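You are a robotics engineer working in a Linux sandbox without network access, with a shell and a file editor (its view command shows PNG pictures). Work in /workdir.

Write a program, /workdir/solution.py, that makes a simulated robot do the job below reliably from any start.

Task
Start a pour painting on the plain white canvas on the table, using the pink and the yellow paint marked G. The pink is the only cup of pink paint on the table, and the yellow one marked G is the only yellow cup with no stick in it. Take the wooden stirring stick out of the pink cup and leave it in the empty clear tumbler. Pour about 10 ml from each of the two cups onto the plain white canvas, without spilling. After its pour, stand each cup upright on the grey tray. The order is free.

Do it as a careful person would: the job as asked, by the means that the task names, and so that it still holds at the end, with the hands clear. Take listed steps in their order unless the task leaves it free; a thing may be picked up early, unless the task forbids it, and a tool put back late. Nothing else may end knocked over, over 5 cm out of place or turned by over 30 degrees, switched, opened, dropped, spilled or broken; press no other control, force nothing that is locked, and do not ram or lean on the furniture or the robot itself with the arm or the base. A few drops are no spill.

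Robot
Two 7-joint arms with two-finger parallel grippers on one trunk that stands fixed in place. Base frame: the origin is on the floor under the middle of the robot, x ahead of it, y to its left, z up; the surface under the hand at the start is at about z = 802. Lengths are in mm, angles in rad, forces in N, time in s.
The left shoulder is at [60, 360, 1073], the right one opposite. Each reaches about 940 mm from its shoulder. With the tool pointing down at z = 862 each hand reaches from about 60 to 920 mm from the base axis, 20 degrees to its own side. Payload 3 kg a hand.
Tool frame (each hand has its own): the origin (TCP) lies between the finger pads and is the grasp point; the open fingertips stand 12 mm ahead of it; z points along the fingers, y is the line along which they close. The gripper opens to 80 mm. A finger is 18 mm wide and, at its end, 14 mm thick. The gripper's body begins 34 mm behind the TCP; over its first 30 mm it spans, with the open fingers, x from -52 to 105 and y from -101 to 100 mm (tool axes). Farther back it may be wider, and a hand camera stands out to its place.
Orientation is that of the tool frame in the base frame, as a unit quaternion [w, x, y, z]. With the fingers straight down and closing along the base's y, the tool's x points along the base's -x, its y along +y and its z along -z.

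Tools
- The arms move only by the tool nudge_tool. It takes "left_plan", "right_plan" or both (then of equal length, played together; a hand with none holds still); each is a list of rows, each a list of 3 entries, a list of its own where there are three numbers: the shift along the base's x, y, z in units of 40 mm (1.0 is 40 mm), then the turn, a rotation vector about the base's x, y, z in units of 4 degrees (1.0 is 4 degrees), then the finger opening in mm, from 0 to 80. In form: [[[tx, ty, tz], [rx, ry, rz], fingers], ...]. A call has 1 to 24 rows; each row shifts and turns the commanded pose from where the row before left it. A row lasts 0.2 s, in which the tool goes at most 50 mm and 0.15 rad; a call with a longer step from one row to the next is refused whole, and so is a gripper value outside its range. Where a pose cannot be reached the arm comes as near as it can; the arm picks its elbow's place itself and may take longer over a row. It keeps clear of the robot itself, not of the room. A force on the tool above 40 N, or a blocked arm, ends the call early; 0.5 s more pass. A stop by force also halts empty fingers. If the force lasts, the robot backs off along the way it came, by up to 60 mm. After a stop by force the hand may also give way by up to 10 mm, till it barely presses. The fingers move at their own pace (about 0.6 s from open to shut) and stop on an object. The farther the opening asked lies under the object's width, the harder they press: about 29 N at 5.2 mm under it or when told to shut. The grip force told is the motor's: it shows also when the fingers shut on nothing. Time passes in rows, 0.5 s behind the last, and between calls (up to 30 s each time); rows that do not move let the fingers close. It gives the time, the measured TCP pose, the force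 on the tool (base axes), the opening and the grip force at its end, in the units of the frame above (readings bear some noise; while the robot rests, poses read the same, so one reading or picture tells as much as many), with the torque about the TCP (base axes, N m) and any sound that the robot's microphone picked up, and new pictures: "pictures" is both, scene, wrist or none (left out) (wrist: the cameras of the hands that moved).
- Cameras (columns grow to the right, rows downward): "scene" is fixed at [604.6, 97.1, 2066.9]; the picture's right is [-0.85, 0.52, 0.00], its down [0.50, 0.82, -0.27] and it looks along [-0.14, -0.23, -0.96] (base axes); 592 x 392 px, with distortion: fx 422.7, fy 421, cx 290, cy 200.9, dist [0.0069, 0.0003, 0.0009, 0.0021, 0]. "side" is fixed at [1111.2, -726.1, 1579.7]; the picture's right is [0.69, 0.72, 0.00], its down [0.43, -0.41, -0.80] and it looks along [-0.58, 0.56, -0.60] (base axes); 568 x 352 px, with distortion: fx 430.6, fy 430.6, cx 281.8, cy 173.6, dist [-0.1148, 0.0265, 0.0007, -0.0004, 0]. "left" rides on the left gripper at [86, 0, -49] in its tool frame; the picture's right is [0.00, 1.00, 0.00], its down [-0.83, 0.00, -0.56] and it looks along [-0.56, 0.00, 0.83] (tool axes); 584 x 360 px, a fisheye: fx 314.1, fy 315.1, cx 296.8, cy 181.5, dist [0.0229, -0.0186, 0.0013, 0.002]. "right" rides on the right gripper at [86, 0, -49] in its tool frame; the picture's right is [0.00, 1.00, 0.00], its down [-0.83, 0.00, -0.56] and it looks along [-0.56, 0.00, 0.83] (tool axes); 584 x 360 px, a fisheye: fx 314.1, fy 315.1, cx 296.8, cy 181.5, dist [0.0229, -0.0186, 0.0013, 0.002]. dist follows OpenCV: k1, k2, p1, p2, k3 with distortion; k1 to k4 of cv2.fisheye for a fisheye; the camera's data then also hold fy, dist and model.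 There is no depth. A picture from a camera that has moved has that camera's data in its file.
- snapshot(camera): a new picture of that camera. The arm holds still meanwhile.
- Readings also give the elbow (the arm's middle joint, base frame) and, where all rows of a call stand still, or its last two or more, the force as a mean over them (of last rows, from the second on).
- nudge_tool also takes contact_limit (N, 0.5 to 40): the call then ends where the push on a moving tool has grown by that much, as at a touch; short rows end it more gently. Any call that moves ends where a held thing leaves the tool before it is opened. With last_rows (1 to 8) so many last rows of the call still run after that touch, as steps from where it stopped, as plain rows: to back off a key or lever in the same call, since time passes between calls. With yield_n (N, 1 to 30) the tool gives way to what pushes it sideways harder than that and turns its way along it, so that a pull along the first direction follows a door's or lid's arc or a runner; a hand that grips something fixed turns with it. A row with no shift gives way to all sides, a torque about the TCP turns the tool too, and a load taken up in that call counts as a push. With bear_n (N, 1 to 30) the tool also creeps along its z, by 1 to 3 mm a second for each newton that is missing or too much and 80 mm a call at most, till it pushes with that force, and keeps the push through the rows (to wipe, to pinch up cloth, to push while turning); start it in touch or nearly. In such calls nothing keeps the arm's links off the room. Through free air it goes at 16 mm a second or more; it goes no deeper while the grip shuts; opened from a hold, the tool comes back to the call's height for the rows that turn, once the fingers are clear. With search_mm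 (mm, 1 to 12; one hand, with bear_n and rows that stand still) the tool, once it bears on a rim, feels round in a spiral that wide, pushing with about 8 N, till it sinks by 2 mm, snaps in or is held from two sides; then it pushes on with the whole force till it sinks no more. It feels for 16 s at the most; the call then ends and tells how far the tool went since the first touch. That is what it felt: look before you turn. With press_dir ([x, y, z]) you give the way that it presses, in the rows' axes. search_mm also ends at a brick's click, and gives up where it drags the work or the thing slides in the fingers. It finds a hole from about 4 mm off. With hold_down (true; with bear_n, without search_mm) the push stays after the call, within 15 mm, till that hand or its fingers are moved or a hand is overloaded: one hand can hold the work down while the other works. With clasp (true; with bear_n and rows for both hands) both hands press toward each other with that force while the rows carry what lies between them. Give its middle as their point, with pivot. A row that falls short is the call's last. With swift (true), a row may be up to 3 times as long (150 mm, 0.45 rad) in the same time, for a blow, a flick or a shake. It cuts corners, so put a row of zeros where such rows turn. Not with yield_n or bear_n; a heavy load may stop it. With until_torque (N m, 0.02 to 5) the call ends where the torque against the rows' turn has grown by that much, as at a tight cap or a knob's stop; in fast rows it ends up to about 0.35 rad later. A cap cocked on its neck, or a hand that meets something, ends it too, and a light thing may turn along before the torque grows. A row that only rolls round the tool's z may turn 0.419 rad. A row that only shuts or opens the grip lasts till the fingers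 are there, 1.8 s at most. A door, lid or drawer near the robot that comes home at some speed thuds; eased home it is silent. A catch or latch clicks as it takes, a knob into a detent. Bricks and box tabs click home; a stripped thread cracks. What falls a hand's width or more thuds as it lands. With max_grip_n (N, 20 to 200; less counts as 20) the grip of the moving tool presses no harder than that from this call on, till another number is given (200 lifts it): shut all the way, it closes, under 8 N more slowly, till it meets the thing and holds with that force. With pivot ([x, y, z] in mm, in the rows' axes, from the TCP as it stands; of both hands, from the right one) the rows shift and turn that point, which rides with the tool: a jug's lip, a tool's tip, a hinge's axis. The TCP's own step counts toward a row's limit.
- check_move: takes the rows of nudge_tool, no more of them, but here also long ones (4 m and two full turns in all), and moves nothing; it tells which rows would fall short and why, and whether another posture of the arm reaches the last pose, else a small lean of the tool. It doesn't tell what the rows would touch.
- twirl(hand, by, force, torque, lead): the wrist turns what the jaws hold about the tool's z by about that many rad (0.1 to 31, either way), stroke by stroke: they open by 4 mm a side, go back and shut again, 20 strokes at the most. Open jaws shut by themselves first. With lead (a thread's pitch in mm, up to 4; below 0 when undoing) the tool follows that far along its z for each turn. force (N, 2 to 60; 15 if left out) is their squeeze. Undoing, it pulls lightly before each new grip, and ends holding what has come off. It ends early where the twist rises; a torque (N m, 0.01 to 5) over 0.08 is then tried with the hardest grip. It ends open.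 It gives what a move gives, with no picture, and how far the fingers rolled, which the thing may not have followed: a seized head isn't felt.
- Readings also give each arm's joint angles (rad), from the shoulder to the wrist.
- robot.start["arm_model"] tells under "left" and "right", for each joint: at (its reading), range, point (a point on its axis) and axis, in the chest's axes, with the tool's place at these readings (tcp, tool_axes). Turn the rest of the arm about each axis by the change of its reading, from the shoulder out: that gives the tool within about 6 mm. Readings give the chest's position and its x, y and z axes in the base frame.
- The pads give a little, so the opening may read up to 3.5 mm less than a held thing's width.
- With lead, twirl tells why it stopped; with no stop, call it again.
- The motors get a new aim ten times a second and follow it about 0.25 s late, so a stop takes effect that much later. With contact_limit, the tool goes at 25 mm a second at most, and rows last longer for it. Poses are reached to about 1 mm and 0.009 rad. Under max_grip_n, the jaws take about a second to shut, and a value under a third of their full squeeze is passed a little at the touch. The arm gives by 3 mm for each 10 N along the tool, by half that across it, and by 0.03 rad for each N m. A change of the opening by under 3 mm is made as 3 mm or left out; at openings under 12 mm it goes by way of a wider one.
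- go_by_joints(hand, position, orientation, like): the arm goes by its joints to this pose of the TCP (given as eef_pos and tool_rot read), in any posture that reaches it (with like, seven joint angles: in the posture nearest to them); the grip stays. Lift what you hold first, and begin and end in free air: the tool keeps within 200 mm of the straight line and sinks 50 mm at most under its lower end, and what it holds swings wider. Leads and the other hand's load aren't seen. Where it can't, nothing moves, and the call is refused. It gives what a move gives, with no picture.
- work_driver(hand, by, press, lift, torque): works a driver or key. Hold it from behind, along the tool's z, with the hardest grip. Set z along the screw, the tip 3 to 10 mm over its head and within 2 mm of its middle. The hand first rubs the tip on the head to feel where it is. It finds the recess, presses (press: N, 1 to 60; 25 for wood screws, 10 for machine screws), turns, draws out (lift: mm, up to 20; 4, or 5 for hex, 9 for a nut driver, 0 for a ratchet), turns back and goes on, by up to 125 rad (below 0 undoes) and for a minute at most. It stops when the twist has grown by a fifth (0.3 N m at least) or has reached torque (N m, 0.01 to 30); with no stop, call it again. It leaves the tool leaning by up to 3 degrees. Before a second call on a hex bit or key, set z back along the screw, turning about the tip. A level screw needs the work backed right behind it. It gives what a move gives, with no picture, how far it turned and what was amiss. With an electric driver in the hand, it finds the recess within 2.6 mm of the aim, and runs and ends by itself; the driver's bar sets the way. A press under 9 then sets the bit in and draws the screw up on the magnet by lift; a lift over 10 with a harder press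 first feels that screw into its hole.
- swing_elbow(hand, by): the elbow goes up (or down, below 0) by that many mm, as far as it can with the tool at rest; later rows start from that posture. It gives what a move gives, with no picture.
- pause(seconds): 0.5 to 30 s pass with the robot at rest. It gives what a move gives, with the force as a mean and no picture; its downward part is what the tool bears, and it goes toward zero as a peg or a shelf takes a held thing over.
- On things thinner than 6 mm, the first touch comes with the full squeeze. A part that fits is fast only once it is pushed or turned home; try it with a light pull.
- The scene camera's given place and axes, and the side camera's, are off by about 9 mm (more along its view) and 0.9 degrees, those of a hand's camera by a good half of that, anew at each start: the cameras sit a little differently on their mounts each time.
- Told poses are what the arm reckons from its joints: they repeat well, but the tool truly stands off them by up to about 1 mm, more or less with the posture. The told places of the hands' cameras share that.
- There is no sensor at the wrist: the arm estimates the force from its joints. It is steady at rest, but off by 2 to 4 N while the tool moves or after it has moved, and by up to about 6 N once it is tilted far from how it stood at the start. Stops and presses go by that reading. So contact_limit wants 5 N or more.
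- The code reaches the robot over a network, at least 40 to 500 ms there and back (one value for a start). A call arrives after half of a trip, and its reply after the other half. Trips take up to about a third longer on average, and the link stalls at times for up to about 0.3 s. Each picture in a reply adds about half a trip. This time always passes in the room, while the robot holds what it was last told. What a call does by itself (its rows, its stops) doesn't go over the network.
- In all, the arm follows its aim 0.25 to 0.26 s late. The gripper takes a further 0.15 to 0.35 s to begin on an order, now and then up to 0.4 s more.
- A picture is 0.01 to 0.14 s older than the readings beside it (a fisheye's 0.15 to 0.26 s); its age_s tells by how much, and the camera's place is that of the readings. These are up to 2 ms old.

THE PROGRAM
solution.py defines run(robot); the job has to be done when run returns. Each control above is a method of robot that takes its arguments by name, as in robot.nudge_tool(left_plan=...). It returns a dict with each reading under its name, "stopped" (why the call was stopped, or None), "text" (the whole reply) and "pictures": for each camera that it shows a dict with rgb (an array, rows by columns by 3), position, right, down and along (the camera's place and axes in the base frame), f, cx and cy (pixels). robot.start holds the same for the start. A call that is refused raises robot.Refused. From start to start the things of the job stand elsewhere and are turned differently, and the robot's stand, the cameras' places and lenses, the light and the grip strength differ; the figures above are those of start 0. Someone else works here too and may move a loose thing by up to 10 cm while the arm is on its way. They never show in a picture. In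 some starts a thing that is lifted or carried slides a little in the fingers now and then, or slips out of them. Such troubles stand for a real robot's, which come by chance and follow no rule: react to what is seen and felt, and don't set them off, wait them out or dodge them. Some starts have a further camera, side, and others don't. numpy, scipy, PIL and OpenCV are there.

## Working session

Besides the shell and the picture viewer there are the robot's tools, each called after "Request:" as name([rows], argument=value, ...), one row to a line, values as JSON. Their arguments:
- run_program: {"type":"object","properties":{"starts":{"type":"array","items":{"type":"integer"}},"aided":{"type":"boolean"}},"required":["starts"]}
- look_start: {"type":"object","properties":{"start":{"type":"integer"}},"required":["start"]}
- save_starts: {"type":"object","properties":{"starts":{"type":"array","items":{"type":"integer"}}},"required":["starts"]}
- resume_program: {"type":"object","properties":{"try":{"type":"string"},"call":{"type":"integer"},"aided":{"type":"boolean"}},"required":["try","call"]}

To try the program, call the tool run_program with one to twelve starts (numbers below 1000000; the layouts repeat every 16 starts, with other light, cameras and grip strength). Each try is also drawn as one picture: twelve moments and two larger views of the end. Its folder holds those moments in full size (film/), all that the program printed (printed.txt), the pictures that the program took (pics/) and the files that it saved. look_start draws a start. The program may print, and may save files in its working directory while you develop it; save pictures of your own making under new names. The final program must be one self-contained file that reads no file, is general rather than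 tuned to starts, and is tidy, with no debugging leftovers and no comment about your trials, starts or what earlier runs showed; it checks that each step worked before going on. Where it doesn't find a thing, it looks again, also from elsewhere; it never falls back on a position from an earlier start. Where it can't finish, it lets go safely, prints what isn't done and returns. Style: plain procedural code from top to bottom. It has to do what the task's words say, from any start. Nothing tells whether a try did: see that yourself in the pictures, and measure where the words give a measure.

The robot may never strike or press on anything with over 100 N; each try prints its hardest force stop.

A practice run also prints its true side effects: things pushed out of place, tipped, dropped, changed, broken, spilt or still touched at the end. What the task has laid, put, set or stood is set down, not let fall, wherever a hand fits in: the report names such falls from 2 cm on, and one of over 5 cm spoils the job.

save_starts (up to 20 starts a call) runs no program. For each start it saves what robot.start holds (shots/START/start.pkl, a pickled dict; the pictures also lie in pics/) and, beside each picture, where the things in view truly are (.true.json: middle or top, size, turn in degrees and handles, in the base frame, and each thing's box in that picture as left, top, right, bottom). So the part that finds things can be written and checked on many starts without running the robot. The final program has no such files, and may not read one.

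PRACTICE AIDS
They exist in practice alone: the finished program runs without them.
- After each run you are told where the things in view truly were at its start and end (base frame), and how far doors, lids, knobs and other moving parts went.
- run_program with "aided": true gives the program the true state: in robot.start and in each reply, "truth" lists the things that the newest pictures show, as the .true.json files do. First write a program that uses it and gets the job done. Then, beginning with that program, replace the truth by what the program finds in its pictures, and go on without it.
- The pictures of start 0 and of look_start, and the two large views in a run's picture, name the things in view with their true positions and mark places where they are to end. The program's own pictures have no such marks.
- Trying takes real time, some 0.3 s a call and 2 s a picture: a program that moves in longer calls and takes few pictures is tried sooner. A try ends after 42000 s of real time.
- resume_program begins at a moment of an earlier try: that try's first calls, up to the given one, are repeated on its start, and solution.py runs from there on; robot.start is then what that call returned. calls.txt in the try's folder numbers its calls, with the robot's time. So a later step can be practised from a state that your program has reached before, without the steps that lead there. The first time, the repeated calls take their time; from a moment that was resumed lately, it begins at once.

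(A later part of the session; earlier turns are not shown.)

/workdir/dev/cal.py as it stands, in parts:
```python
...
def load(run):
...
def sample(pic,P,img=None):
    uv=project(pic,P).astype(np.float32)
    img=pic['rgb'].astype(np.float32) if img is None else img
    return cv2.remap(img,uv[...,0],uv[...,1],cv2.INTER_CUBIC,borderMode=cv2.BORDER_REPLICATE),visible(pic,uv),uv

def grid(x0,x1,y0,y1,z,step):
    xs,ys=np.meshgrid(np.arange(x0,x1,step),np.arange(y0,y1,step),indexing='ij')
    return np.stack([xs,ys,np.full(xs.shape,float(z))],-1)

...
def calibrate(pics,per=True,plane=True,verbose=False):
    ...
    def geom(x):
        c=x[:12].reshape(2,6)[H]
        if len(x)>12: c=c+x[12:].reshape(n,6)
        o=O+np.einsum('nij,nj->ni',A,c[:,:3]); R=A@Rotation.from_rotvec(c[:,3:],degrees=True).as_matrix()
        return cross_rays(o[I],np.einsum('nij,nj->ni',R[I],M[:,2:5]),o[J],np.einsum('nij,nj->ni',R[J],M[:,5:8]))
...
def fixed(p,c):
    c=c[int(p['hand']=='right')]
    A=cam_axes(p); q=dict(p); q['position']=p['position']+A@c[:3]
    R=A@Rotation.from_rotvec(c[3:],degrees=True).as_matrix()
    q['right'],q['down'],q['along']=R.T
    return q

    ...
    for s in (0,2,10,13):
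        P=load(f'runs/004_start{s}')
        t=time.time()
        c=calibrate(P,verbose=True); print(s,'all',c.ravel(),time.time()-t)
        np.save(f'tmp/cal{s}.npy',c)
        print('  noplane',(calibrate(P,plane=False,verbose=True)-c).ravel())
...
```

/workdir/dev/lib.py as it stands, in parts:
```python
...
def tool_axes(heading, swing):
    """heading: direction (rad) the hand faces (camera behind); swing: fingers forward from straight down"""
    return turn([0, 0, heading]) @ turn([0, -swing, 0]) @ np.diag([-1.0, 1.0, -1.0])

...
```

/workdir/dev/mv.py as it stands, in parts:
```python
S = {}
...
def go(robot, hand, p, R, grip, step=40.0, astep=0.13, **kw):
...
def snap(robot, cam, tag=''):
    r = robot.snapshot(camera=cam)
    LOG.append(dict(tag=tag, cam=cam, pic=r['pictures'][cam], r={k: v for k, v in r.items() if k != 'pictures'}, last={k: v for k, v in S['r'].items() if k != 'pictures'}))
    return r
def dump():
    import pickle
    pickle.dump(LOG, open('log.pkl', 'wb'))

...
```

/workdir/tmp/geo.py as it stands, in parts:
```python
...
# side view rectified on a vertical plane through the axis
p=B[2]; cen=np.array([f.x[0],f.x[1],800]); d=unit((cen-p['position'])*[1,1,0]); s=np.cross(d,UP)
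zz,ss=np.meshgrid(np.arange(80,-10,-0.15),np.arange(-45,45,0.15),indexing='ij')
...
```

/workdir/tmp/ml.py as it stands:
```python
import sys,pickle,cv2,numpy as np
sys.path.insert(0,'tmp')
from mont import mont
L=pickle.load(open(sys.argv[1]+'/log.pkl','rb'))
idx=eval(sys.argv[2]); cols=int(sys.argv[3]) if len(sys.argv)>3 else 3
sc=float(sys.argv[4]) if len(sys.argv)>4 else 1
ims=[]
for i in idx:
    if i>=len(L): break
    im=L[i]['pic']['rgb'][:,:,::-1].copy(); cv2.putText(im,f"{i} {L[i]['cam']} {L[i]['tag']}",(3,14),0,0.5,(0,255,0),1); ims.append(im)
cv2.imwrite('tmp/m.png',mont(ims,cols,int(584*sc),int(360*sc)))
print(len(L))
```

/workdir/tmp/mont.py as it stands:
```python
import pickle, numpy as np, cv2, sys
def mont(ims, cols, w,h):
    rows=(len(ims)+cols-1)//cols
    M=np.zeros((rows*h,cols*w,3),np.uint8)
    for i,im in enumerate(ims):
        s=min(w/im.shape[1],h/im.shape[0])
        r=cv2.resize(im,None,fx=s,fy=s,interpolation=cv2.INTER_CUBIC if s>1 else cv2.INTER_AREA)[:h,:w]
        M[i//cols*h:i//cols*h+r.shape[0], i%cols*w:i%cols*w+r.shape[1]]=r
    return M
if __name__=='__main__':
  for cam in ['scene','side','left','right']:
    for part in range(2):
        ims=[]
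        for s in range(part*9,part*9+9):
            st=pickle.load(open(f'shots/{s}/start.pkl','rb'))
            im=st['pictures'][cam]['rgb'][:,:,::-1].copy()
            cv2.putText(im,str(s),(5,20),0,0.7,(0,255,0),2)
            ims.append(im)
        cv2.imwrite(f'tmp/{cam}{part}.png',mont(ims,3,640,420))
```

Request:
resume_program(try="runs/005_start0", call=76, aided=true)

```text
start 0: the program ran to its end; ended at 180 s after 44 calls; force stops 0; side effects: cup G yellow tipped; spilled 12 ml, which were soaked up; cup G yellow is still touched; picture: runs/006_start0/film.png
truly, at the start (base frame, mm): pink-tipped cup-g stirring stick middle [443.0, -267.0, 853.0], turned -12.0 degrees; plastic tumbler middle [337.0, -426.0, 836.0], turned 18.0 degrees; paint cup middle [459.0, -270.0, 836.0], turned -90.0 degrees; white canvas middle [842.0, -7.0, 868.0], turned -91.0 degrees; drip tray middle [326.0, -6.0, 811.0], turned -87.0 degrees; paint cup middle [344.0, 341.0, 835.0], turned -45.0 degrees; orange-tipped cup-g stirring stick middle [634.0, 73.0, 856.0], turned 99.0 degrees; paint cup middle [631.0, 89.0, 837.0], turned -90.0 degrees; yellow-tipped cup-p stirring stick middle [644.0, 249.0, 854.0], turned 36.0 degrees; paper cup middle [724.0, 138.0, 831.0], turned -58.0 degrees; paper cup middle [714.0, 66.0, 831.0], turned -82.0 degrees; paint cup middle [656.0, 258.0, 837.0], turned -90.0 degrees; orange-tipped cup-p stirring stick middle [660.0, 337.0, 854.0], turned -150.0 degrees; paper cup middle [731.0, 294.0, 831.0], turned -70.0 degrees; paint cup middle [647.0, 330.0, 837.0], turned -90.0 degrees; orange-tipped cup-a stirring stick middle [625.0, -361.0, 856.0], turned -108.0 degrees
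truly, at the end (base frame, mm): pink-tipped cup-g stirring stick middle [443.0, -267.0, 853.0], turned -12.0 degrees; plastic tumbler middle [337.0, -426.0, 836.0], turned 18.0 degrees; paint cup middle [459.0, -270.0, 836.0], turned -90.0 degrees; white canvas middle [842.0, -7.0, 868.0], turned -91.0 degrees; drip tray middle [326.0, -6.0, 811.0], turned -87.0 degrees; paint cup middle [895.0, 180.0, 948.0], turned -71.0 degrees; paper cup middle [968.0, 150.0, 831.0], turned -50.0 degrees; paper cup middle [945.0, 69.0, 831.0], turned -89.0 degrees; paper cup middle [953.0, 305.0, 831.0], turned -90.0 degrees; paper cup middle [714.0, 66.0, 831.0], turned -82.0 degrees; paper cup middle [724.0, 138.0, 831.0], turned -58.0 degrees; orange-tipped cup-g stirring stick middle [634.0, 73.0, 856.0], turned 99.0 degrees; paper cup middle [731.0, 294.0, 831.0], turned -70.0 degrees; plastic tumbler middle [925.0, 393.0, 863.0], turned -90.0 degrees; paint cup middle [631.0, 89.0, 837.0], turned -90.0 degrees; paper cup middle [714.0, -91.0, 831.0], turned -75.0 degrees
right t 100.1 err [ 0.7 -0.4 -0.2] [ 0.13  0.3  -0.39] q [0.52, 0.927, -0.028, 0.808, 0.105, 1.216, -0.387] F [-0.8, -0.6, -1.7] w 79.9 0.1
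left t 101.5 err [ 0.2  0.6 -0.7] [ 0.09 -0.17  0.16] q [0.209, 0.761, -0.017, 1.564, -0.122, -0.042, 0.129] F [-0.6, -0.6, 0.4] w 49.9 15.7
left t 119.0 err [-0.2  0.8  0.7] [-0.09 -0.26 -0.1 ] q [-0.169, 1.021, 0.674, 1.049, -0.698, 0.906, 0.284] F [-0.4, -0.1, 0.2] w 49.9 16.0
```

```bash
cd /workdir && cat > tmp/pud2.py <<'E'
import sys; sys.path.insert(0,'dev')
from cal import *
c=np.load('tmp/cal0.npy')
def pud(pic,x,y,z):
    P=grid(x-80,x+80,y-80,y+80,z,0.5)
    top,ok,uv=sample(pic,P)
    m=((top[...,2]<0.55*top[...,1])&(top[...,1]>60)&(top[...,1]>0.95*top[...,0])).astype(np.uint8)
    cs,_=cv2.findContours(m,cv2.RETR_EXTERNAL,cv2.CHAIN_APPROX_NONE)
    if cs:
        c=max(cs,key=cv2.contourArea)[:,0]
        c=c[ok[c[:,1],c[:,0]]]
        if len(c)<10: return
        q=P[c[:,1],c[:,0],:2]
        f=least_squares(lambda a:np.linalg.norm(q-a[:2],axis=1)-a[2],[*q.mean(0),30],loss='cauchy',f_scale=0.5)
        print(pic['hand'],pic['tag'],pic['last']['clock'],np.round(f.x,1),'area',round(np.pi*f.x[2]**2),np.round(np.median(np.abs(f.fun)),2))
for p in load('runs/006_start0'):
    if p['hand']=='right': pud(fixed(p,c),860,187,802.5)
for p in load('runs/003_start0')[15:]: pud(fixed(p,c),817,8,876.5)
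E
python3 tmp/pud2.py; python3 tmp/ml.py runs/006_start0 "[1,5,9,13,15,21]"
```

```text
right t0 101.5 [810.6 236.7  70.5] area 15593 0.62
right t1 102.8 [869.4 199.9   7.3] area 169 0.82
left p78 117.1 [815.2  12.3  14.3] area 645 0.44
left q78 120.7 [816.1  12.9  32.8] area 3382 0.46
right q78 120.7 [817.1  12.6  32.7] area 3357 0.53
left p79 122.1 [816.4  12.3  35.2] area 3885 0.43
left q79 125.8 [815.9  12.2  39.2] area 4826 0.53
right q79 125.8 [816.9  12.5  39.2] area 4817 0.59
left p80 127.2 [814.3  12.3  40. ] area 5018 0.44
left q80 130.9 [815.8  12.5  42.4] area 5652 0.48
right q80 130.9 [817.   12.5  42.4] area 5648 0.52
left p82 132.5 [816.2  12.   43.7] area 5987 0.52
left q82 136.1 [815.4  12.4  45.1] area 6401 0.46
right q82 136.1 [816.8  12.3  45.1] area 6378 0.48
left p84 137.7 [815.8  12.4  46.1] area 6671 0.49
left q84 141.4 [815.   13.1  47.7] area 7162 0.45
right q84 141.4 [816.3  12.8  47.6] area 7107 0.53
23
```

View /workdir/tmp/m.png

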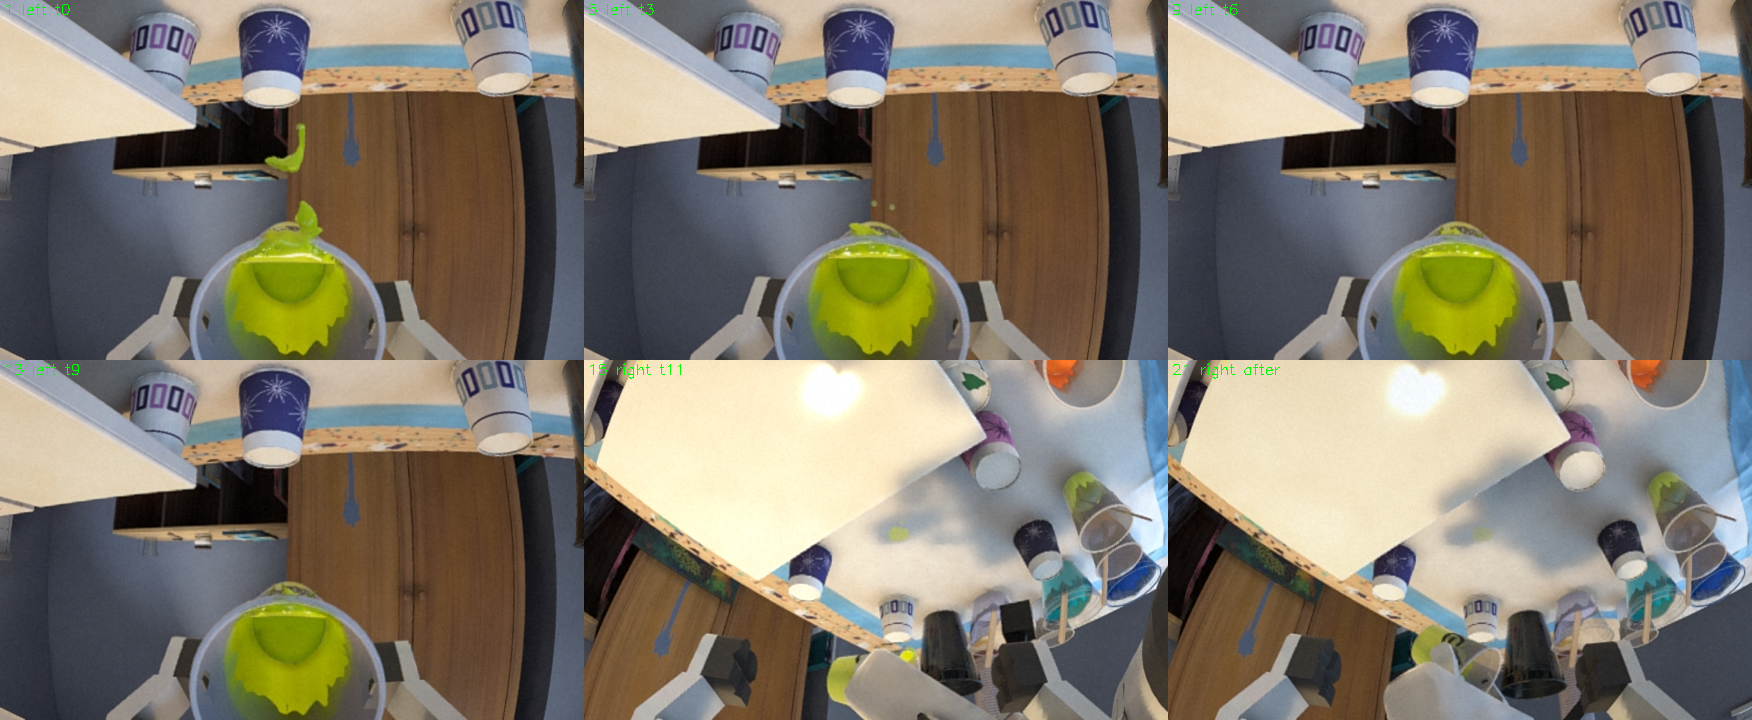

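```bash
cd /workdir && grep -n "" runs/003_start0/calls.txt | sed -n 99,106p | cut -c1-60; cat > dev/e5.py <<'E'

def run(robot):
    S['r'] = robot.start
    try:
        main(robot)
    finally:
        dump()

def main(robot):
    rad = math.radians
    R = tool_axes(0, rad(-30))
    lip_t = R.T @ np.array([-31.0, 0, 14])
    def to(lip, hd, th, **kw):
        R2 = tool_axes(hd, rad(th - 30))
        go(robot, 'left', np.array(lip) - R2 @ lip_t, R2, 0, **kw)
    if S['r']['left_eef_pos'][1] < 100:
        to([810, 15, 934], -0.43, 55, step=30, astep=0.14)
        for t in (1, 2, 5, 20, 30):
            snap(robot, 'right', f'after')
            S['r'] = robot.pause(seconds=t)
        snap(robot, 'right', f'after')
        snap(robot, 'left', f'after')
        to([850, 190, 960], -0.2, 55, step=20, astep=0.05)
    to([860, 190, 1000], -0.2, 75, step=20, astep=0.05)
    to([860, 190, 1010], -0.2, 108, step=20, astep=0.05)
    S['r'] = robot.pause(seconds=30)
    snap(robot, 'left', f'empty')
E
cat dev/lib.py dev/mv.py dev/e5.py > solution.py
```

```text
99:99 115.7 s snapshot
100:100 117.1 s nudge_tool
101:101 117.1 s snapshot
102:102 120.7 s pause
103:103 120.8 s snapshot
104:104 120.9 s snapshot
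105:105 122.1 s nudge_tool
106:106 122.2 s snapshot
```

Request:
resume_program(try="runs/005_start0", call=76)

```text
start 0: the program ran to its end; ended at 135 s after 4 calls; force stops 0; side effects: cup G yellow tipped; spilled 24 ml, which were soaked up; cup G yellow is still touched; picture: runs/007_start0/film.png
truly, at the start (base frame, mm): pink-tipped cup-g stirring stick middle [443.0, -267.0, 853.0], turned -12.0 degrees; plastic tumbler middle [337.0, -426.0, 836.0], turned 18.0 degrees; paint cup middle [459.0, -270.0, 836.0], turned -90.0 degrees; white canvas middle [842.0, -7.0, 868.0], turned -91.0 degrees; drip tray middle [326.0, -6.0, 811.0], turned -87.0 degrees; paint cup middle [344.0, 341.0, 835.0], turned -45.0 degrees; orange-tipped cup-g stirring stick middle [634.0, 73.0, 856.0], turned 99.0 degrees; paint cup middle [631.0, 89.0, 837.0], turned -90.0 degrees; yellow-tipped cup-p stirring stick middle [644.0, 249.0, 854.0], turned 36.0 degrees; paper cup middle [724.0, 138.0, 831.0], turned -58.0 degrees; paper cup middle [714.0, 66.0, 831.0], turned -82.0 degrees; paint cup middle [656.0, 258.0, 837.0], turned -90.0 degrees; orange-tipped cup-p stirring stick middle [660.0, 337.0, 854.0], turned -150.0 degrees; paper cup middle [731.0, 294.0, 831.0], turned -70.0 degrees; paint cup middle [647.0, 330.0, 837.0], turned -90.0 degrees; orange-tipped cup-a stirring stick middle [625.0, -361.0, 856.0], turned -108.0 degrees
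truly, at the end (base frame, mm): pink-tipped cup-g stirring stick middle [443.0, -267.0, 853.0], turned -12.0 degrees; plastic tumbler middle [337.0, -426.0, 836.0], turned 18.0 degrees; paint cup middle [459.0, -270.0, 836.0], turned -90.0 degrees; white canvas middle [842.0, -7.0, 868.0], turned -91.0 degrees; drip tray middle [326.0, -6.0, 811.0], turned -87.0 degrees; paint cup middle [882.0, 185.0, 1051.0], turned -118.0 degrees; paper cup middle [714.0, 66.0, 831.0], turned -82.0 degrees; orange-tipped cup-g stirring stick middle [634.0, 73.0, 856.0], turned 99.0 degrees; paper cup middle [714.0, -91.0, 831.0], turned -75.0 degrees; paper cup middle [724.0, 138.0, 831.0], turned -58.0 degrees; paper cup middle [968.0, 150.0, 831.0], turned -50.0 degrees; paint cup middle [631.0, 89.0, 837.0], turned -90.0 degrees; paper cup middle [953.0, 305.0, 831.0], turned -90.0 degrees; paper cup middle [945.0, 69.0, 831.0], turned -89.0 degrees; paper cup middle [722.0, -166.0, 831.0], turned -85.0 degrees; paper cup middle [731.0, 294.0, 831.0], turned -70.0 degrees
left t 99.2 err [-0.   0.5 -0.4] [ 0.07 -0.26  0.44] q [0.178, 0.705, 0.03, 1.47, -0.117, 0.176, 0.105] F [0.4, -0.8, -1.1] w 49.9 16.2
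left t 104.5 err [-0.8  0.8  0.2] [ 0.12 -0.02 -0.55] q [-0.737, 1.304, 1.353, 1.506, -2.768, 0.494, 1.585] F [-0.1, -1.6, -0.7] w 49.9 15.4
```

Request:
resume_program(try="runs/003_start0", call=102)

```text
start 0: the program ran to its end; ended at 225 s after 18 calls; force stops 0; side effects: cup G yellow tipped; spilled 16 ml, which were soaked up; cup G yellow is still touched; picture: runs/008_start0/film.png
truly, at the start (base frame, mm): pink-tipped cup-g stirring stick middle [443.0, -267.0, 853.0], turned -12.0 degrees; plastic tumbler middle [337.0, -426.0, 836.0], turned 18.0 degrees; paint cup middle [459.0, -270.0, 836.0], turned -90.0 degrees; white canvas middle [842.0, -7.0, 868.0], turned -91.0 degrees; drip tray middle [326.0, -6.0, 811.0], turned -87.0 degrees; paint cup middle [344.0, 341.0, 835.0], turned -45.0 degrees; orange-tipped cup-g stirring stick middle [634.0, 73.0, 856.0], turned 99.0 degrees; paint cup middle [631.0, 89.0, 837.0], turned -90.0 degrees; yellow-tipped cup-p stirring stick middle [644.0, 249.0, 854.0], turned 36.0 degrees; paper cup middle [724.0, 138.0, 831.0], turned -58.0 degrees; paper cup middle [714.0, 66.0, 831.0], turned -82.0 degrees; paint cup middle [656.0, 258.0, 837.0], turned -90.0 degrees; orange-tipped cup-p stirring stick middle [660.0, 337.0, 854.0], turned -150.0 degrees; paper cup middle [731.0, 294.0, 831.0], turned -70.0 degrees; paint cup middle [647.0, 330.0, 837.0], turned -90.0 degrees; orange-tipped cup-a stirring stick middle [625.0, -361.0, 856.0], turned -108.0 degrees
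truly, at the end (base frame, mm): pink-tipped cup-g stirring stick middle [443.0, -267.0, 853.0], turned -12.0 degrees; plastic tumbler middle [337.0, -426.0, 836.0], turned 18.0 degrees; paint cup middle [459.0, -270.0, 836.0], turned -90.0 degrees; white canvas middle [842.0, -7.0, 868.0], turned -91.0 degrees; drip tray middle [326.0, -6.0, 811.0], turned -87.0 degrees; paint cup middle [882.0, 185.0, 1050.0], turned -117.0 degrees; ring patterned canvas middle [846.0, -237.0, 868.0], turned -92.0 degrees; paper cup middle [722.0, -166.0, 831.0], turned -85.0 degrees; paper cup middle [714.0, -91.0, 831.0], turned -75.0 degrees; yellow-tipped cup-l stirring stick middle [644.0, -192.0, 854.0], turned -147.0 degrees; paper cup middle [968.0, 150.0, 831.0], turned -50.0 degrees; orange-tipped cup-l stirring stick middle [616.0, -129.0, 854.0], turned -9.0 degrees; paint cup middle [631.0, -131.0, 837.0], turned -90.0 degrees; paper cup middle [955.0, -88.0, 831.0], turned -80.0 degrees; paint cup middle [632.0, -200.0, 837.0], turned -90.0 degrees; paper cup middle [963.0, -147.0, 831.0], turned -40.0 degrees
left t 122.3 err [-0.2 -0.4 -0.5] [-0.41 -0.22  0.07] q [0.358, 0.949, 0.12, 1.068, -0.133, 0.688, 0.061] F [0.2, 0.3, 0.4] w 49.9 15.6
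left t 186.9 err [ 0.4  0.5 -0.3] [-0.21 -0.4   0.02] q [0.166, 0.834, 0.066, 1.203, -0.077, 0.665, 0.049] F [-1.3, -0.6, -0.9] w 49.9 15.3
left t 189.2 err [ 0.2 -0.7  0.1] [0.29 0.19 0.02] q [0.178, 0.707, 0.031, 1.463, -0.106, 0.194, 0.089] F [-1.3, 0.1, -1.7] w 49.9 15.9
left t 194.4 err [-0.9  0.6  0.8] [ 0.03  0.16 -0.05] q [1.091, 1.127, -1.199, 1.478, 2.779, 0.422, -1.813] F [0.3, -0.4, -0.7] w 49.9 16.0
```

```bash
cd /workdir && sed -i '/^for p in load/,$d' tmp/pud2.py && cat >> tmp/pud2.py <<'E'
for p in load('runs/008_start0')[:7]: pud(fixed(p,c),817,8,876.5)
E
python3 tmp/pud2.py
python3 tmp/ml.py runs/008_start0 "[0,5,6]"
```

```text
right after 122.3 [817.2  12.3  34.8] area 3794 0.46
right after 124.0 [816.9  12.6  36.4] area 4153 0.63
right after 126.7 [816.9  12.7  37.4] area 4391 0.39
right after 132.3 [816.8  12.7  37.6] area 4435 0.36
right after 153.0 [816.8  12.6  37.6] area 4433 0.35
right after 183.7 [816.8  12.6  37.6] area 4433 0.36
left after 183.7 [815.8  12.3  37.7] area 4468 0.47
8
```

View /workdir/tmp/m.png

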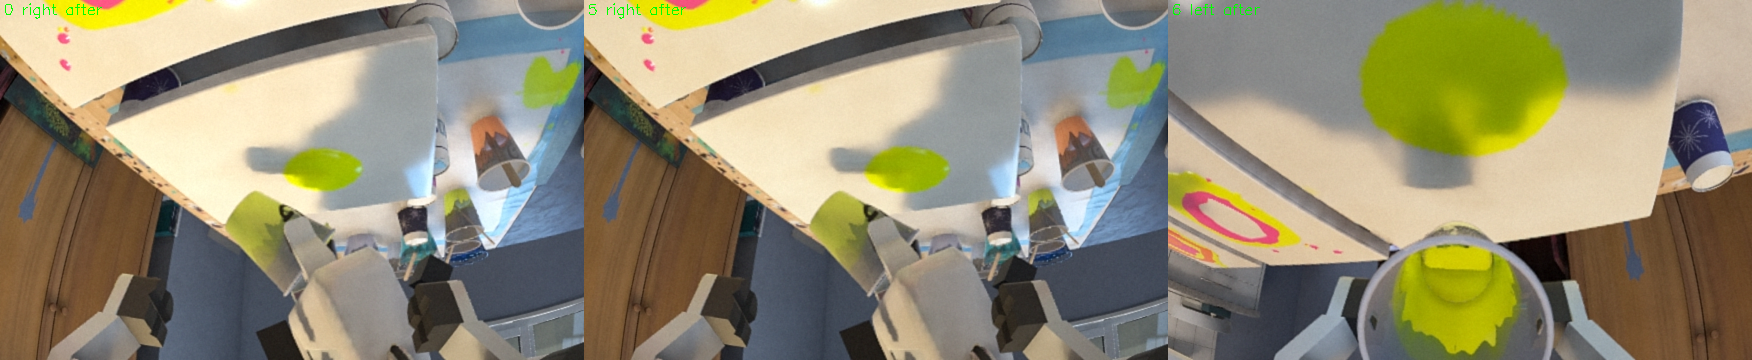

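```bash
cd /workdir && cat > tmp/tum.py <<'E'
import sys; sys.path.insert(0,'dev')
from cal import *
from mont import mont
ims=[]
for s,cen in ((0,[337,-426]),(2,[436,-366]),(0,[343.74,341.32])):
    c=np.load(f'tmp/cal{s}.npy')
    A=[fixed(p,c) for p in load(f'runs/004_start{s}')]
    zs=np.arange(880,795,-0.5); rr=np.arange(15,55,0.25); a=np.linspace(0,2*np.pi,72,endpoint=False)
    acc=np.zeros((len(zs),len(rr))); n=acc.copy()
    for p in A:
        g=p['rgb'][...,2].astype(np.float32); g=np.clip(g-cv2.GaussianBlur(g,(0,0),3),-20,20)
        for k,z in enumerate(zs):
            P=np.array([*cen,z])+np.stack([np.cos(a)[:,None]*rr,np.sin(a)[:,None]*rr,np.zeros((72,len(rr)))],-1)
            v,ok,_=sample(p,P,g); acc[k]+=(v*ok).sum(0); n[k]+=ok.sum(0)
    acc/=n
    from scipy.ndimage import maximum_filter
    pk=np.argwhere((acc==maximum_filter(acc,9))&(acc>2))
    print([(zs[i],rr[j],round(acc[i,j],1)) for i,j in pk].__repr__().replace('np.float64',''))
E
python3 tmp/tum.py
```

```text
[((870.5), (46.25), (18.7)), ((861.0), (43.5), (11.1)), ((855.5), (42.0), (8.4)), ((846.0), (51.25), (3.0)), ((835.0), (53.5), (2.5)), ((828.5), (54.75), (2.5)), ((808.5), (21.5), (2.6)), ((800.5), (28.0), (16.1))]
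[((878.0), (20.75), (2.2)), ((871.0), (46.0), (17.9)), ((862.5), (43.0), (10.6)), ((856.5), (41.75), (8.0)), ((801.5), (28.0), (16.2))]
[((870.0), (32.25), (20.9)), ((848.0), (28.0), (4.3)), ((842.5), (28.0), (4.3)), ((835.0), (36.0), (2.3)), ((825.5), (37.25), (2.5)), ((818.5), (22.5), (4.6)), ((812.5), (39.5), (2.7)), ((800.5), (41.25), (2.5))]
```

```bash
cd /workdir && cat > dev/a_head.py <<'E'
"""Start a pour painting: stick into the tumbler, 10 ml of pink and of yellow onto the canvas, cups onto the tray."""
import math

import cv2
import numpy as np
from scipy.ndimage import maximum_filter, uniform_filter1d
from scipy.optimize import least_squares
from scipy.spatial.transform import Rotation

# Sizes of the things (mm). Heights count from the table.
TABLE = 801.0
CUP = {"rim": 31.9, "height": 69.5, "floor": 19.0}
TUMBLER = {"rim": 46.1, "height": 70.0, "floor": 26.0}
CANVAS = {"size": (254.0, 203.0), "height": 74.5, "corner": 4.0}
TRAY = {"size": (380.0, 300.0), "height": 21.0, "corner": 35.0}
TRAY_FLOOR = 4.0
STICK_LENGTH, STICK_WIDTH = 112.0, 9.5

# The robot.
SIDE = {"left": 1.0, "right": -1.0}
CAMERA_IN_TOOL = np.array([86.0, 0.0, -49.0])
VIEW_IN_TOOL = np.array([-0.563, 0.0, 0.827])
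FINGERS_DOWN = np.diag([-1.0, 1.0, -1.0])
UP = np.array([0.0, 0.0, 1.0])
OPEN, SHUT = 80.0, 0.0


# ---------------------------------------------------------------- geometry

def unit(v):
    v = np.asarray(v, float)
    return v / np.maximum(np.linalg.norm(v, axis=-1, keepdims=True), 1e-9)


def level(angle):
    """Level unit vector(s) at an angle (degrees) from the base's x."""
    a = np.radians(angle)
    return np.stack([np.cos(a), np.sin(a), np.zeros_like(a)], -1)


def angle_of(v):
    return math.degrees(math.atan2(v[1], v[0]))


def apart(a, b):
    return math.hypot(a[0] - b[0], a[1] - b[1])


def turn(degrees):
    return Rotation.from_rotvec(np.asarray(degrees, float), degrees=True).as_matrix()


def turn_of(matrix):
    return Rotation.from_matrix(matrix).as_rotvec(degrees=True)


def tool_axes(heading, swing):
    """The hand faces `heading` with its camera behind; the fingers are swung forward from straight down."""
    return turn([0, 0, heading]) @ turn([0, -swing, 0]) @ FINGERS_DOWN


def grid(centre, half, z, step):
    """Points of a level patch; rows go along x, columns along y."""
    hx, hy = np.broadcast_to(half, 2)
    xs, ys = np.meshgrid(centre[0] + np.arange(-hx, hx + step / 2, step),
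                         centre[1] + np.arange(-hy, hy + step / 2, step), indexing="ij")
    return np.stack([xs, ys, np.full(xs.shape, float(z))], -1)


# ---------------------------------------------------------------- cameras

def make_view(picture, hand, mount):
    """A hand camera's picture, with its told place corrected by `mount` (shift and turn in its own axes)."""
    u, _, vt = np.linalg.svd(np.array([picture["right"], picture["down"], picture["along"]], float).T)
    axes = u @ vt
    return {"picture": picture, "hand": hand, "rgb": np.asarray(picture["rgb"], np.float32),
            "origin": np.asarray(picture["position"], float) + axes @ mount[:3], "axes": axes @ turn(mount[3:])}


def project(view, points):
    """Columns and rows at which base frame points show."""
    picture = view["picture"]
    x, y, z = np.moveaxis((points - view["origin"]) @ view["axes"], -1, 0)
    k = list(picture.get("dist", [])) + [0.0] * 5
    if picture.get("model") == "fisheye":
        r = np.maximum(np.hypot(x, y), 1e-9)
        t = np.arctan2(r, z)
        q = t * t
        scale = t * (1 + q * (k[0] + q * (k[1] + q * (k[2] + q * k[3])))) / r
        u, v = x * scale, y * scale
    else:
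        x, y = x / np.maximum(z, 1e-3), y / np.maximum(z, 1e-3)
        q = np.minimum(x * x + y * y, 2.0)
        scale = 1 + q * (k[0] + q * (k[1] + q * k[4]))
        u = x * scale + 2 * k[2] * x * y + k[3] * (q + 2 * x * x)
        v = y * scale + 2 * k[3] * x * y + k[2] * (q + 2 * y * y)
    return ((picture["cx"] + picture["f"] * u).astype(np.float32),
            (picture["cy"] + picture.get("fy", picture["f"]) * v).astype(np.float32))


def sample(view, points):
    """Colours at a 2-D array of points, and which of them are in the picture and clear of the fingers."""
    u, v = project(view, points)
    picture = view["picture"]
    rows, columns = view["rgb"].shape[:2]
    across, down = np.abs(u - picture["cx"]) / picture["f"], (v - picture["cy"]) / picture["f"]
    fingers = (down > 0.2) & (across > 0.24) & (across < 0.36 + down)
    seen = (u > 2) & (u < columns - 3) & (v > 2) & (v < rows - 3) & ~fingers
    colours = cv2.remap(view["rgb"], u, v, cv2.INTER_CUBIC, borderMode=cv2.BORDER_REPLICATE)
    return np.clip(colours, 0, 255), seen


def landmarks(view):
    """Rays (camera axes) and descriptors of the distinct spots on the table."""
    step = 1.25
    patch = grid((640, 0), (440, 680), TABLE + 20, step)
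    colours, seen = sample(view, patch)
    grey = (0.4 * colours[..., 0] + 0.6 * colours[..., 2]).astype(np.uint8)
    sift = cv2.SIFT_create(1200, contrastThreshold=0.02, enable_precise_upscale=True)
    spots = sift.detect(grey, cv2.erode(seen.astype(np.uint8), np.ones((13, 13), np.uint8)))
    spots = list({spot.pt: spot for spot in spots if spot.size < 14}.values())
    if not spots:
        return np.zeros((0, 3)), None
    for spot in spots:
        spot.angle = 0
    spots, descriptors = sift.compute(grey, spots)
    places = patch[0, 0] + step * np.array([[spot.pt[1], spot.pt[0], 0] for spot in spots])
    return unit(places - view["origin"]) @ view["axes"], descriptors


def crossing(origin_a, ray_a, origin_b, ray_b):
    """For pairs of rays: the height at which they meet, the gap between them, the sine of their angle."""
    normal = np.cross(ray_a, ray_b)
    sine = np.maximum(np.linalg.norm(normal, axis=-1), 1e-6)
    normal = normal / sine[:, None]
    base = origin_b - origin_a
    distance = np.sum(np.cross(base, ray_b) * normal, -1) / sine
    return origin_a[..., 2] + ray_a[:, 2] * distance, np.sum(base * normal, -1), sine


def calibrate(views):
    """How each hand camera sits on its mount, from spots seen in several views; None if they are too few."""
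    marks = [landmarks(view) for view in views]
    origins = np.array([view["origin"] for view in views])
    axes = np.array([view["axes"] for view in views])
    owner = np.array([list(SIDE).index(view["hand"]) for view in views])
    matcher = cv2.BFMatcher(cv2.NORM_L2, crossCheck=True)
    pairs = [(a, b, *marks[a][0][m.queryIdx], *marks[b][0][m.trainIdx])
             for a in range(len(views)) for b in range(a) if len(marks[a][0]) and len(marks[b][0])
             for m in matcher.match(marks[a][1], marks[b][1]) if m.distance < 200]
    pairs = np.array(pairs).reshape(-1, 8)

    def meet(x):
        own = x[:12].reshape(2, 6)[owner] + x[12:].reshape(-1, 6)
        at = origins + np.einsum("nij,nj->ni", axes, own[:, :3])
        frame = axes @ turn(own[:, 3:])
        a, b = pairs[:, 0].astype(int), pairs[:, 1].astype(int)
        return crossing(at[a], np.einsum("nij,nj->ni", frame[a], pairs[:, 2:5]),
                        at[b], np.einsum("nij,nj->ni", frame[b], pairs[:, 5:8]))

    def misfit(x, scale, on_table):
        height, gap, sine = meet(x)
        errors = np.r_[gap, 0.5 * ((height - TABLE - 0.6) * sine)[on_table]] / scale
        return np.r_[np.sign(errors) * np.sqrt(np.log1p(errors ** 2)), x / spread]

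    # Unknowns: the two mounts, then the small error of the arm's pose in each view.
    spread = np.array([4, 4, 5, 0.5, 0.5, 0.5] * 2 + [0.3, 0.3, 0.3, 0.03, 0.03, 0.03] * len(views))
    x = np.zeros(len(spread))
    height, gap, sine = meet(x)
    pairs = pairs[(np.abs(gap) < 35) & (np.abs(height - TABLE - 30) * sine < 55)]
    on_table = np.zeros(len(pairs), bool)
    for scale in (6.0, 2.0, 0.7):
        x = least_squares(misfit, x, x_scale=spread, args=(scale, on_table), max_nfev=25).x
        height, gap, sine = meet(x)
        on_table = (np.abs(height - TABLE) < 7) & (np.abs(gap) < 2)
    if np.sum(np.abs(gap) < 1.0) < 100:
        return None
    return dict(zip(SIDE, x[:12].reshape(2, 6)))

E
cat > dev/b_vision.py <<'E'

# ---------------------------------------------------------------- finding things

def paint_mask(colours, colour):
    hue, saturation, value = cv2.split(cv2.cvtColor(colours / np.float32(255), cv2.COLOR_RGB2HSV))
    low, high = {"pink": (305, 358), "yellow": (49, 95), "any": (-1, 361)}[colour]
    return (hue > low) & (hue < high) & (saturation > 0.5) & (value > 0.2)


def warmth(colours):
    """High for wood and yellow paint, low for the cups, the dark table and pink paint."""
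    return (colours[..., 1] - colours[..., 2]) / (colours.sum(-1) + 30)


def edge_field(views, patch, channel):
    """Over a level patch: the direction in which it gets brighter, averaged over the views, and where it is seen."""
    total, count = np.zeros(patch.shape[:2] + (2,), np.float32), np.zeros(patch.shape[:2], np.float32)
    for view in views:
        colours, seen = sample(view, patch)
        seen = cv2.erode(seen.astype(np.uint8), np.ones((5, 5), np.uint8))
        light = cv2.GaussianBlur(np.log(colours[..., channel] + 40), (0, 0), 0.7)
        slope = np.stack(np.gradient(light), -1)
        total += slope / (np.linalg.norm(slope, axis=-1, keepdims=True) + 0.012) * seen[..., None]
        count += seen
    return total / np.maximum(count, 1)[..., None], count > 0


def outline_score(field, outline, brighter):
    """How well an outline (in cells, with the direction in which it gets brighter) fits at each cell."""
    half = int(np.abs(outline).max()) + 2
    kernel = np.zeros((2 * half + 1, 2 * half + 1, field.shape[2]), np.float32)
    cell = np.floor(outline).astype(int)
    for corner in ((0, 0), (0, 1), (1, 0), (1, 1)):
        share = np.prod(1 - np.abs(outline - cell - corner), axis=1, keepdims=True)
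        np.add.at(kernel, tuple((cell + corner + half).T), share * brighter / len(outline))
    return sum(cv2.filter2D(field[..., i], -1, kernel[..., i], borderType=cv2.BORDER_CONSTANT)
               for i in range(field.shape[2]))


def find_rims(views, vessel, centre, half, step):
    """Bright rims of upright vessels of one size, best first, as (score, middle of the rim)."""
    patch = grid(centre, half, TABLE + vessel["height"], step)
    field, _ = edge_field(views, patch, 2)
    out = level(np.arange(0, 360, 1.5))[:, :2]
    width = 0.7 + 0.8 * step
    score = outline_score(field, np.r_[out * (vessel["rim"] - width), out * (vessel["rim"] + width)] / step,
                          np.r_[out, -out])
    peaks = np.argwhere((score == maximum_filter(score, int(60 / step))) & (score > 0.15))
    return sorted(((float(score[i, j]), patch[i, j]) for i, j in peaks), key=lambda rim: -rim[0])


def views_of(views, rim):
    """The views that show all of a rim, the steepest first."""
    ring = (rim + 35 * level(np.arange(0, 360, 30.0)))[None]
    whole = [view for view in views if sample(view, ring)[1].all()]
    return sorted(whole, key=lambda view: apart(view["origin"], rim) / (view["origin"][2] - rim[2]))


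def paint_share(views, rim, colour):
    """How much of a vessel's floor is covered with paint of a colour."""
    floor = grid(rim, 12, TABLE + 15, 2)
    shares = [paint_mask(sample(view, floor)[0], colour).mean() for view in views_of(views, rim)[:3]]
    return max(shares, default=0.0)


def stick_trace(views, rim):
    """How plainly a stick crosses a cup's rim."""
    ring = (rim + CUP["rim"] * level(np.arange(0, 360, 3.0)))[None]
    traces = [warmth(sample(view, ring)[0][0]) for view in views_of(views, rim)[:3]]
    if not traces:
        return 0.0
    return float(uniform_filter1d(np.mean([t - np.median(t) for t in traces], axis=0), 4, mode="wrap").max())


def find_cup(views, colour, centre, half, step):
    """The rim's middle of the pink cup, or of the yellow cup that has no stick; None if it is not in view."""
    cups = [rim for _, rim in find_rims(views, CUP, centre, half, step) if paint_share(views, rim, colour) > 0.3]
    if colour == "yellow":
        cups = [rim for rim in cups if stick_trace(views, rim) < STICK_TRACE]
    return cups[0] if cups else None


def find_tumbler(views, centre, half, step):
    """The rim's middle of the tumbler that holds no paint; None if it is not in view."""
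    best, best_score = None, 0.0
    for score, rim in find_rims(views, TUMBLER, centre, half, step):
        above = views_of(views, rim)[:2]
        if not above:
            continue
        inside = np.median([sample(v, grid(rim, 16, TABLE, 2))[0] for v in above], axis=(0, 1, 2))
        ring = (rim + 56 * level(np.arange(0, 360, 10.0)))[None]
        around = np.concatenate([sample(v, ring)[0][0] for v in above])
        unlike = np.percentile(np.abs(np.log((around + 20) / (inside + 20))).max(-1), 15)
        if paint_share(views, rim, "any") < 0.7 or unlike < 0.15:
            score -= 0.5 * max(0.0, unlike - 0.15)
            if score > max(best_score, 0.2):
                best, best_score = rim, score
    return best


def find_slab(views, slab, centre, half, headings, plain=True):
    """The best fitting light rectangle of a given size with an even inside, as (score, middle, heading)."""
    step = 2.5
    length, width = slab["size"]
    patch = grid(centre, np.add(half, 0.5 * math.hypot(length, width)), TABLE + slab["height"], step)
    field, seen = edge_field(views, patch, 0)
    busy = np.clip(np.linalg.norm(field, axis=-1) - 0.3, 0, None)
    if plain:
        looks = [sample(view, patch) for view in views]
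        painted = sum(paint_mask(colours, "any") & ok for colours, ok in looks)
        busy += painted / np.maximum(sum(ok for _, ok in looks), 1)
    allowed = np.all(np.abs(patch[..., :2] - np.asarray(centre)[:2]) <= half, axis=-1)
    outline, inward = [], []
    for axis, (across, along) in enumerate(((length, width), (width, length))):
        for sign in (-1, 1):
            for s in np.arange(slab["corner"] - along / 2, along / 2 - slab["corner"], step):
                outline.append(np.roll([sign * across / 2, s], axis))
                inward.append(np.roll([-sign, 0.0], axis))
    inner = grid((0, 0), (length / 2 - slab["corner"] - 8, width / 2 - slab["corner"] - 8), 0, 5).reshape(-1, 3)
    best = (-1.0, None, 0.0)
    for heading in headings:
        spin = turn([0, 0, heading])[:2, :2].T
        cells = np.array(outline) @ spin / step
        shown = outline_score(seen[..., None].astype(np.float32), cells, 1.0)
        score = outline_score(field, cells, np.array(inward) @ spin) / np.maximum(shown, 0.6)
        score -= 1.5 * outline_score(busy[..., None], inner[:, :2] @ spin / step, 1.0)
        score[~allowed] = -1.0
        at = np.unravel_index(np.argmax(score), score.shape)
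        if score[at] > best[0]:
            best = (float(score[at]), patch[at], float(heading))
    return best


def stick_score(view, tips, downs, blur):
    """How well sticks, given by their bare ends and the directions away from those, fit the view."""
    sides = unit(np.cross(downs, UP))
    along = np.r_[np.tile(np.arange(6.0, 66.0, 5.0), 2), np.zeros(3)]
    across = np.r_[np.repeat([-STICK_WIDTH / 2, STICK_WIDTH / 2], 12), -1.5, 0.0, 1.5]
    weight = np.r_[np.full(24, 0.75 / 24), np.full(3, 0.25 / 3)]
    edge = tips[:, None] + along[:, None] * downs[:, None] + across[:, None] * sides[:, None]
    inward = np.where(along[:, None] > 0, -np.sign(across)[:, None] * sides[:, None], downs[:, None])
    inside, seen = sample(view, edge + blur * inward)
    outside, _ = sample(view, edge - blur * inward)
    contrast = np.clip(warmth(inside), -0.02, None) - np.clip(warmth(outside), -0.06, None)
    return (np.tanh(contrast / 0.08) * seen * (warmth(inside) > -0.02)) @ weight


def find_leaning_stick(view, rim, vessel):
    """The stick that stands on a vessel's floor and leans on its rim, as (score, bare end, direction to its foot)."""
    def sticks(guesses):
        rest = rim + (vessel["rim"] - 2.0) * level(guesses[:, 0])
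        foot = np.c_[rim[:2] + guesses[:, 1:], np.full(len(guesses), TABLE + 5.0)]
        down = unit(foot - rest)
        return foot - STICK_LENGTH * down, down

    best = np.zeros(3)
    for spin, count, spread, blur in ((180, 121, vessel["floor"], 2.5), (4, 9, 7.0, 1.8), (1, 9, 2.0, 1.5)):
        shifts = np.linspace(-spread, spread, 9)
        guesses = best + np.stack(np.meshgrid(np.linspace(-spin, spin, count), shifts, shifts), -1).reshape(-1, 3)
        guesses = guesses[np.hypot(guesses[:, 1], guesses[:, 2]) < vessel["floor"] + 3]
        scores = stick_score(view, *sticks(guesses), blur)
        best = guesses[np.argmax(scores)]
    tips, downs = sticks(best[None])
    return float(scores.max()), tips[0], downs[0]

E
cat > dev/tv.py <<'E'
import sys,pickle,time
STICK_TRACE=0.03
exec(open('dev/a_head.py').read()); exec(open('dev/b_vision.py').read())
np.set_printoptions(precision=2,suppress=True,linewidth=170)
for s in (0,2,10,13):
    L=[e for e in pickle.load(open(f'runs/004_start{s}/log.pkl','rb')) if e['cam'] in SIDE]
    t=time.time()
    m=calibrate([make_view(e['pic'],e['cam'],np.zeros(6)) for e in L if e['tag'][0]=='s'])
    print(s,(np.array(list(m.values()))-np.load(f'tmp/cal{s}.npy')).ravel(),round(time.time()-t,1))
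    V={(e['tag'],e['cam']):make_view(e['pic'],e['cam'],m[e['cam']]) for e in L}
    SV=[v for k,v in V.items() if k[0][0]=='s']
    t=time.time()
    for sc,r in find_rims(SV,CUP,(520,0),(380,680),1.5): print('  cup',round(sc,2),r[:2],np.array([paint_share(SV,r,'pink'),paint_share(SV,r,'yellow'),10*stick_trace(SV,r)])) if max(paint_share(SV,r,'pink'),paint_share(SV,r,'yellow'))>0.1 else 0
    print('  tum',[(round(sc,2),r[:2]) for sc,r in find_rims(SV,TUMBLER,(520,0),(380,680),1.5)])
    tum=find_tumbler(SV,(520,0),(380,680),1.5); pink=find_cup(SV,'pink',(520,0),(380,680),1.5); yel=find_cup(SV,'yellow',(520,0),(380,680),1.5)
    print('  canvas',find_slab(SV,CANVAS,(780,0),(250,500),range(0,180,2)),'tray',find_slab(SV,TRAY,(450,0),(250,450),range(0,180,2),False),round(time.time()-t,1))
    print('  close',find_tumbler([V['c0','right']],tum,170,0.75),[find_cup([V[f'c{i}','left']],'yellow',yel,150,0.75) for i in range(5)])
    for i in range(5):
        v=V[f'c{i}','right']; r=find_cup([v],'pink',pink,150,0.75)
        if r is not None:
            sc,tip,d=find_leaning_stick(v,r,CUP); print('   ',r[:2],round(sc,2),tip+56*d,round(angle_of(d),1),round(math.degrees(math.acos(-d[2])),1))
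E
python3 dev/tv.py
```

```text
0 [ 0.19 -0.04  0.68  0.   -0.03  0.03  0.3  -0.06  0.2  -0.   -0.02  0.01] 2.7
  cup 0.86 [345.5 341.5] [0.   1.   0.49]
  cup 0.78 [ 458.  -270.5] [0.75 0.   0.98]
  cup 0.64 [656. 259.] [0.   0.76 0.46]
  cup 0.48 [ 632. -200.] [0.   1.   4.17]
  cup 0.43 [ 627.5 -464. ] [0.   0.49 0.7 ]
  cup 0.17 [ 861.5 -548. ] [0.   0.63 3.21]
  cup 0.17 [ 855.5 -483.5] [0.78 0.04 5.63]
  tum [(0.8, array([ 338., -425.])), (0.25, array([630.5, 406. ])), (0.19, array([842., 400.])), (0.17, array([ 618.5, -452. ])), (0.17, array([ 644. , -123.5])), (0.16, array([753.5, 470.5])), (0.15, array([717.5, 529. ])), (0.15, array([287. , 167.5]))]
  canvas (0.8296879529953003, array([839.92,  -5.08, 875.5 ]), 178.0) tray (0.8816418051719666, array([325.43,  -4.57, 822.  ]), 92.0) 6.2Traceback (most recent call last):
  File "/workdir/dev/tv.py", line 17, in <module>
    print('  close',find_tumbler([V['c0','right']],tum,170,0.75),[find_cup([V[f'c{i}','left']],'yellow',yel,150,0.75) for i in range(5)])
                                                                  ~~~~~~~~^^^^^^^^^^^^^^^^^^^^^^^^^^^^^^^^^^^^^^^^^^^
  File "<string>", line 77, in find_cup
  File "<string>", line 42, in find_rims
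  File "<string>", line 65, in grid
TypeError: 'NoneType' object is not subscriptable
```

```bash
cd /workdir && python3 - <<'E'
s=open('dev/b_vision.py').read()
a=s.index('def stick_trace'); b=s.index('def find_cup')
s=s[:a]+'''def stick_trace(views, rim):
    """How plainly a stick crosses a cup's rim, judged where no paint lies behind the rim."""
    ring = rim + CUP["rim"] * level(np.arange(0, 360, 3.0))
    total, count = np.zeros(len(ring)), np.zeros(len(ring))
    for view in views_of(views, rim)[:3]:
        ray = (ring - view["origin"]) / (view["origin"][2] - rim[2])
        clear = np.all([np.linalg.norm((ring + depth * ray - rim)[:, :2], axis=1) > CUP["rim"] - 0.08 * depth
                        for depth in (15, 30, 45, 60)], axis=0)
        if clear.any():
            trace = warmth(sample(view, ring[None])[0][0])
            total += (trace - np.median(trace[clear])) * clear
            count += clear
    return float(uniform_filter1d(total / np.maximum(count, 1), 4, mode="wrap").max())


'''+s[b:]
open('dev/b_vision.py','w').write(s)
E
python3 dev/tv.py 2>&1 | sed 's/array//g'
```

```text
0 [ 0.19 -0.04  0.68  0.   -0.03  0.03  0.3  -0.06  0.2  -0.   -0.02  0.01] 2.8
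  cup 0.86 [345.5 341.5] [0.   1.   0.17]
  cup 0.78 [ 458.  -270.5] [0.75 0.   0.97]
  cup 0.64 [656. 259.] [0.   0.76 0.48]
  cup 0.48 [ 632. -200.] [0.   1.   4.21]
  cup 0.43 [ 627.5 -464. ] [0.   0.49 0.63]
  cup 0.17 [ 861.5 -548. ] [0.   0.63 3.15]
  cup 0.17 [ 855.5 -483.5] [0.78 0.04 5.65]
  tum [(0.8, ([ 338., -425.])), (0.25, ([630.5, 406. ])), (0.19, ([842., 400.])), (0.17, ([ 618.5, -452. ])), (0.17, ([ 644. , -123.5])), (0.16, ([753.5, 470.5])), (0.15, ([717.5, 529. ])), (0.15, ([287. , 167.5]))]
  canvas (0.8296879529953003, ([839.92,  -5.08, 875.5 ]), 178.0) tray (0.8816418051719666, ([325.43,  -4.57, 822.  ]), 92.0) 6.2
  close [ 338.25 -425.5   871.  ] [([344. , 341.5, 870.5]), ([344. , 341.5, 870.5]), ([343.25, 341.5 , 870.5 ]), ([343.25, 341.5 , 870.5 ]), ([343.25, 341.5 , 870.5 ])]
    [ 457.25 -269.75] 0.8 [ 444.39 -265.37  849.9 ] -17.8 38.4
    [ 458.   -269.75] 0.81 [ 444.99 -267.23  849.7 ] -7.0 38.7
    [ 458. -269.] 0.85 [ 445.01 -265.73  849.79] -11.2 38.6
2 [ 0.12 -0.25  0.44 -0.02  0.   -0.    0.51  0.28  0.08  0.03 -0.02 -0.01] 2.8
  cup 0.76 [ 456.5 -221. ] [0.73 0.   0.88]
  cup 0.73 [654.5 308.5] [0.   0.84 0.42]
  cup 0.58 [ 632.  -150.5] [0.   1.   4.16]
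  cup 0.56 [539. 451.] [0.   0.25 0.29]
  cup 0.44 [ 627.5 -414.5] [0.   0.81 0.8 ]
  tum [(0.78, ([ 437. , -366.5])), (0.32, ([629. , 455.5])), (0.23, ([840.5, 451. ])), (0.22, ([723.5, 455.5])), (0.16, ([554., 457.])), (0.16, ([644., -74.])), (0.16, ([303.5, 209.5])), (0.16, ([ 645.5, -156.5]))]
  canvas (0.8611466288566589, ([839.92,  42.42, 875.5 ]), 178.0) tray (0.9212133288383484, ([340.43,  40.43, 822.  ]), 90.0) 6.3
Traceback (most recent call last):
  File "/workdir/dev/tv.py", line 17, in <module>
    print('  close',find_tumbler([V['c0','right']],tum,170,0.75),[find_cup([V[f'c{i}','left']],'yellow',yel,150,0.75) for i in range(5)])
                                                                  ~~~~~~~~^^^^^^^^^^^^^^^^^^^^^^^^^^^^^^^^^^^^^^^^^^^
  File "<string>", line 83, in find_cup
  File "<string>", line 42, in find_rims
  File "<string>", line 65, in grid
TypeError: 'NoneType' object is not subscriptable
```

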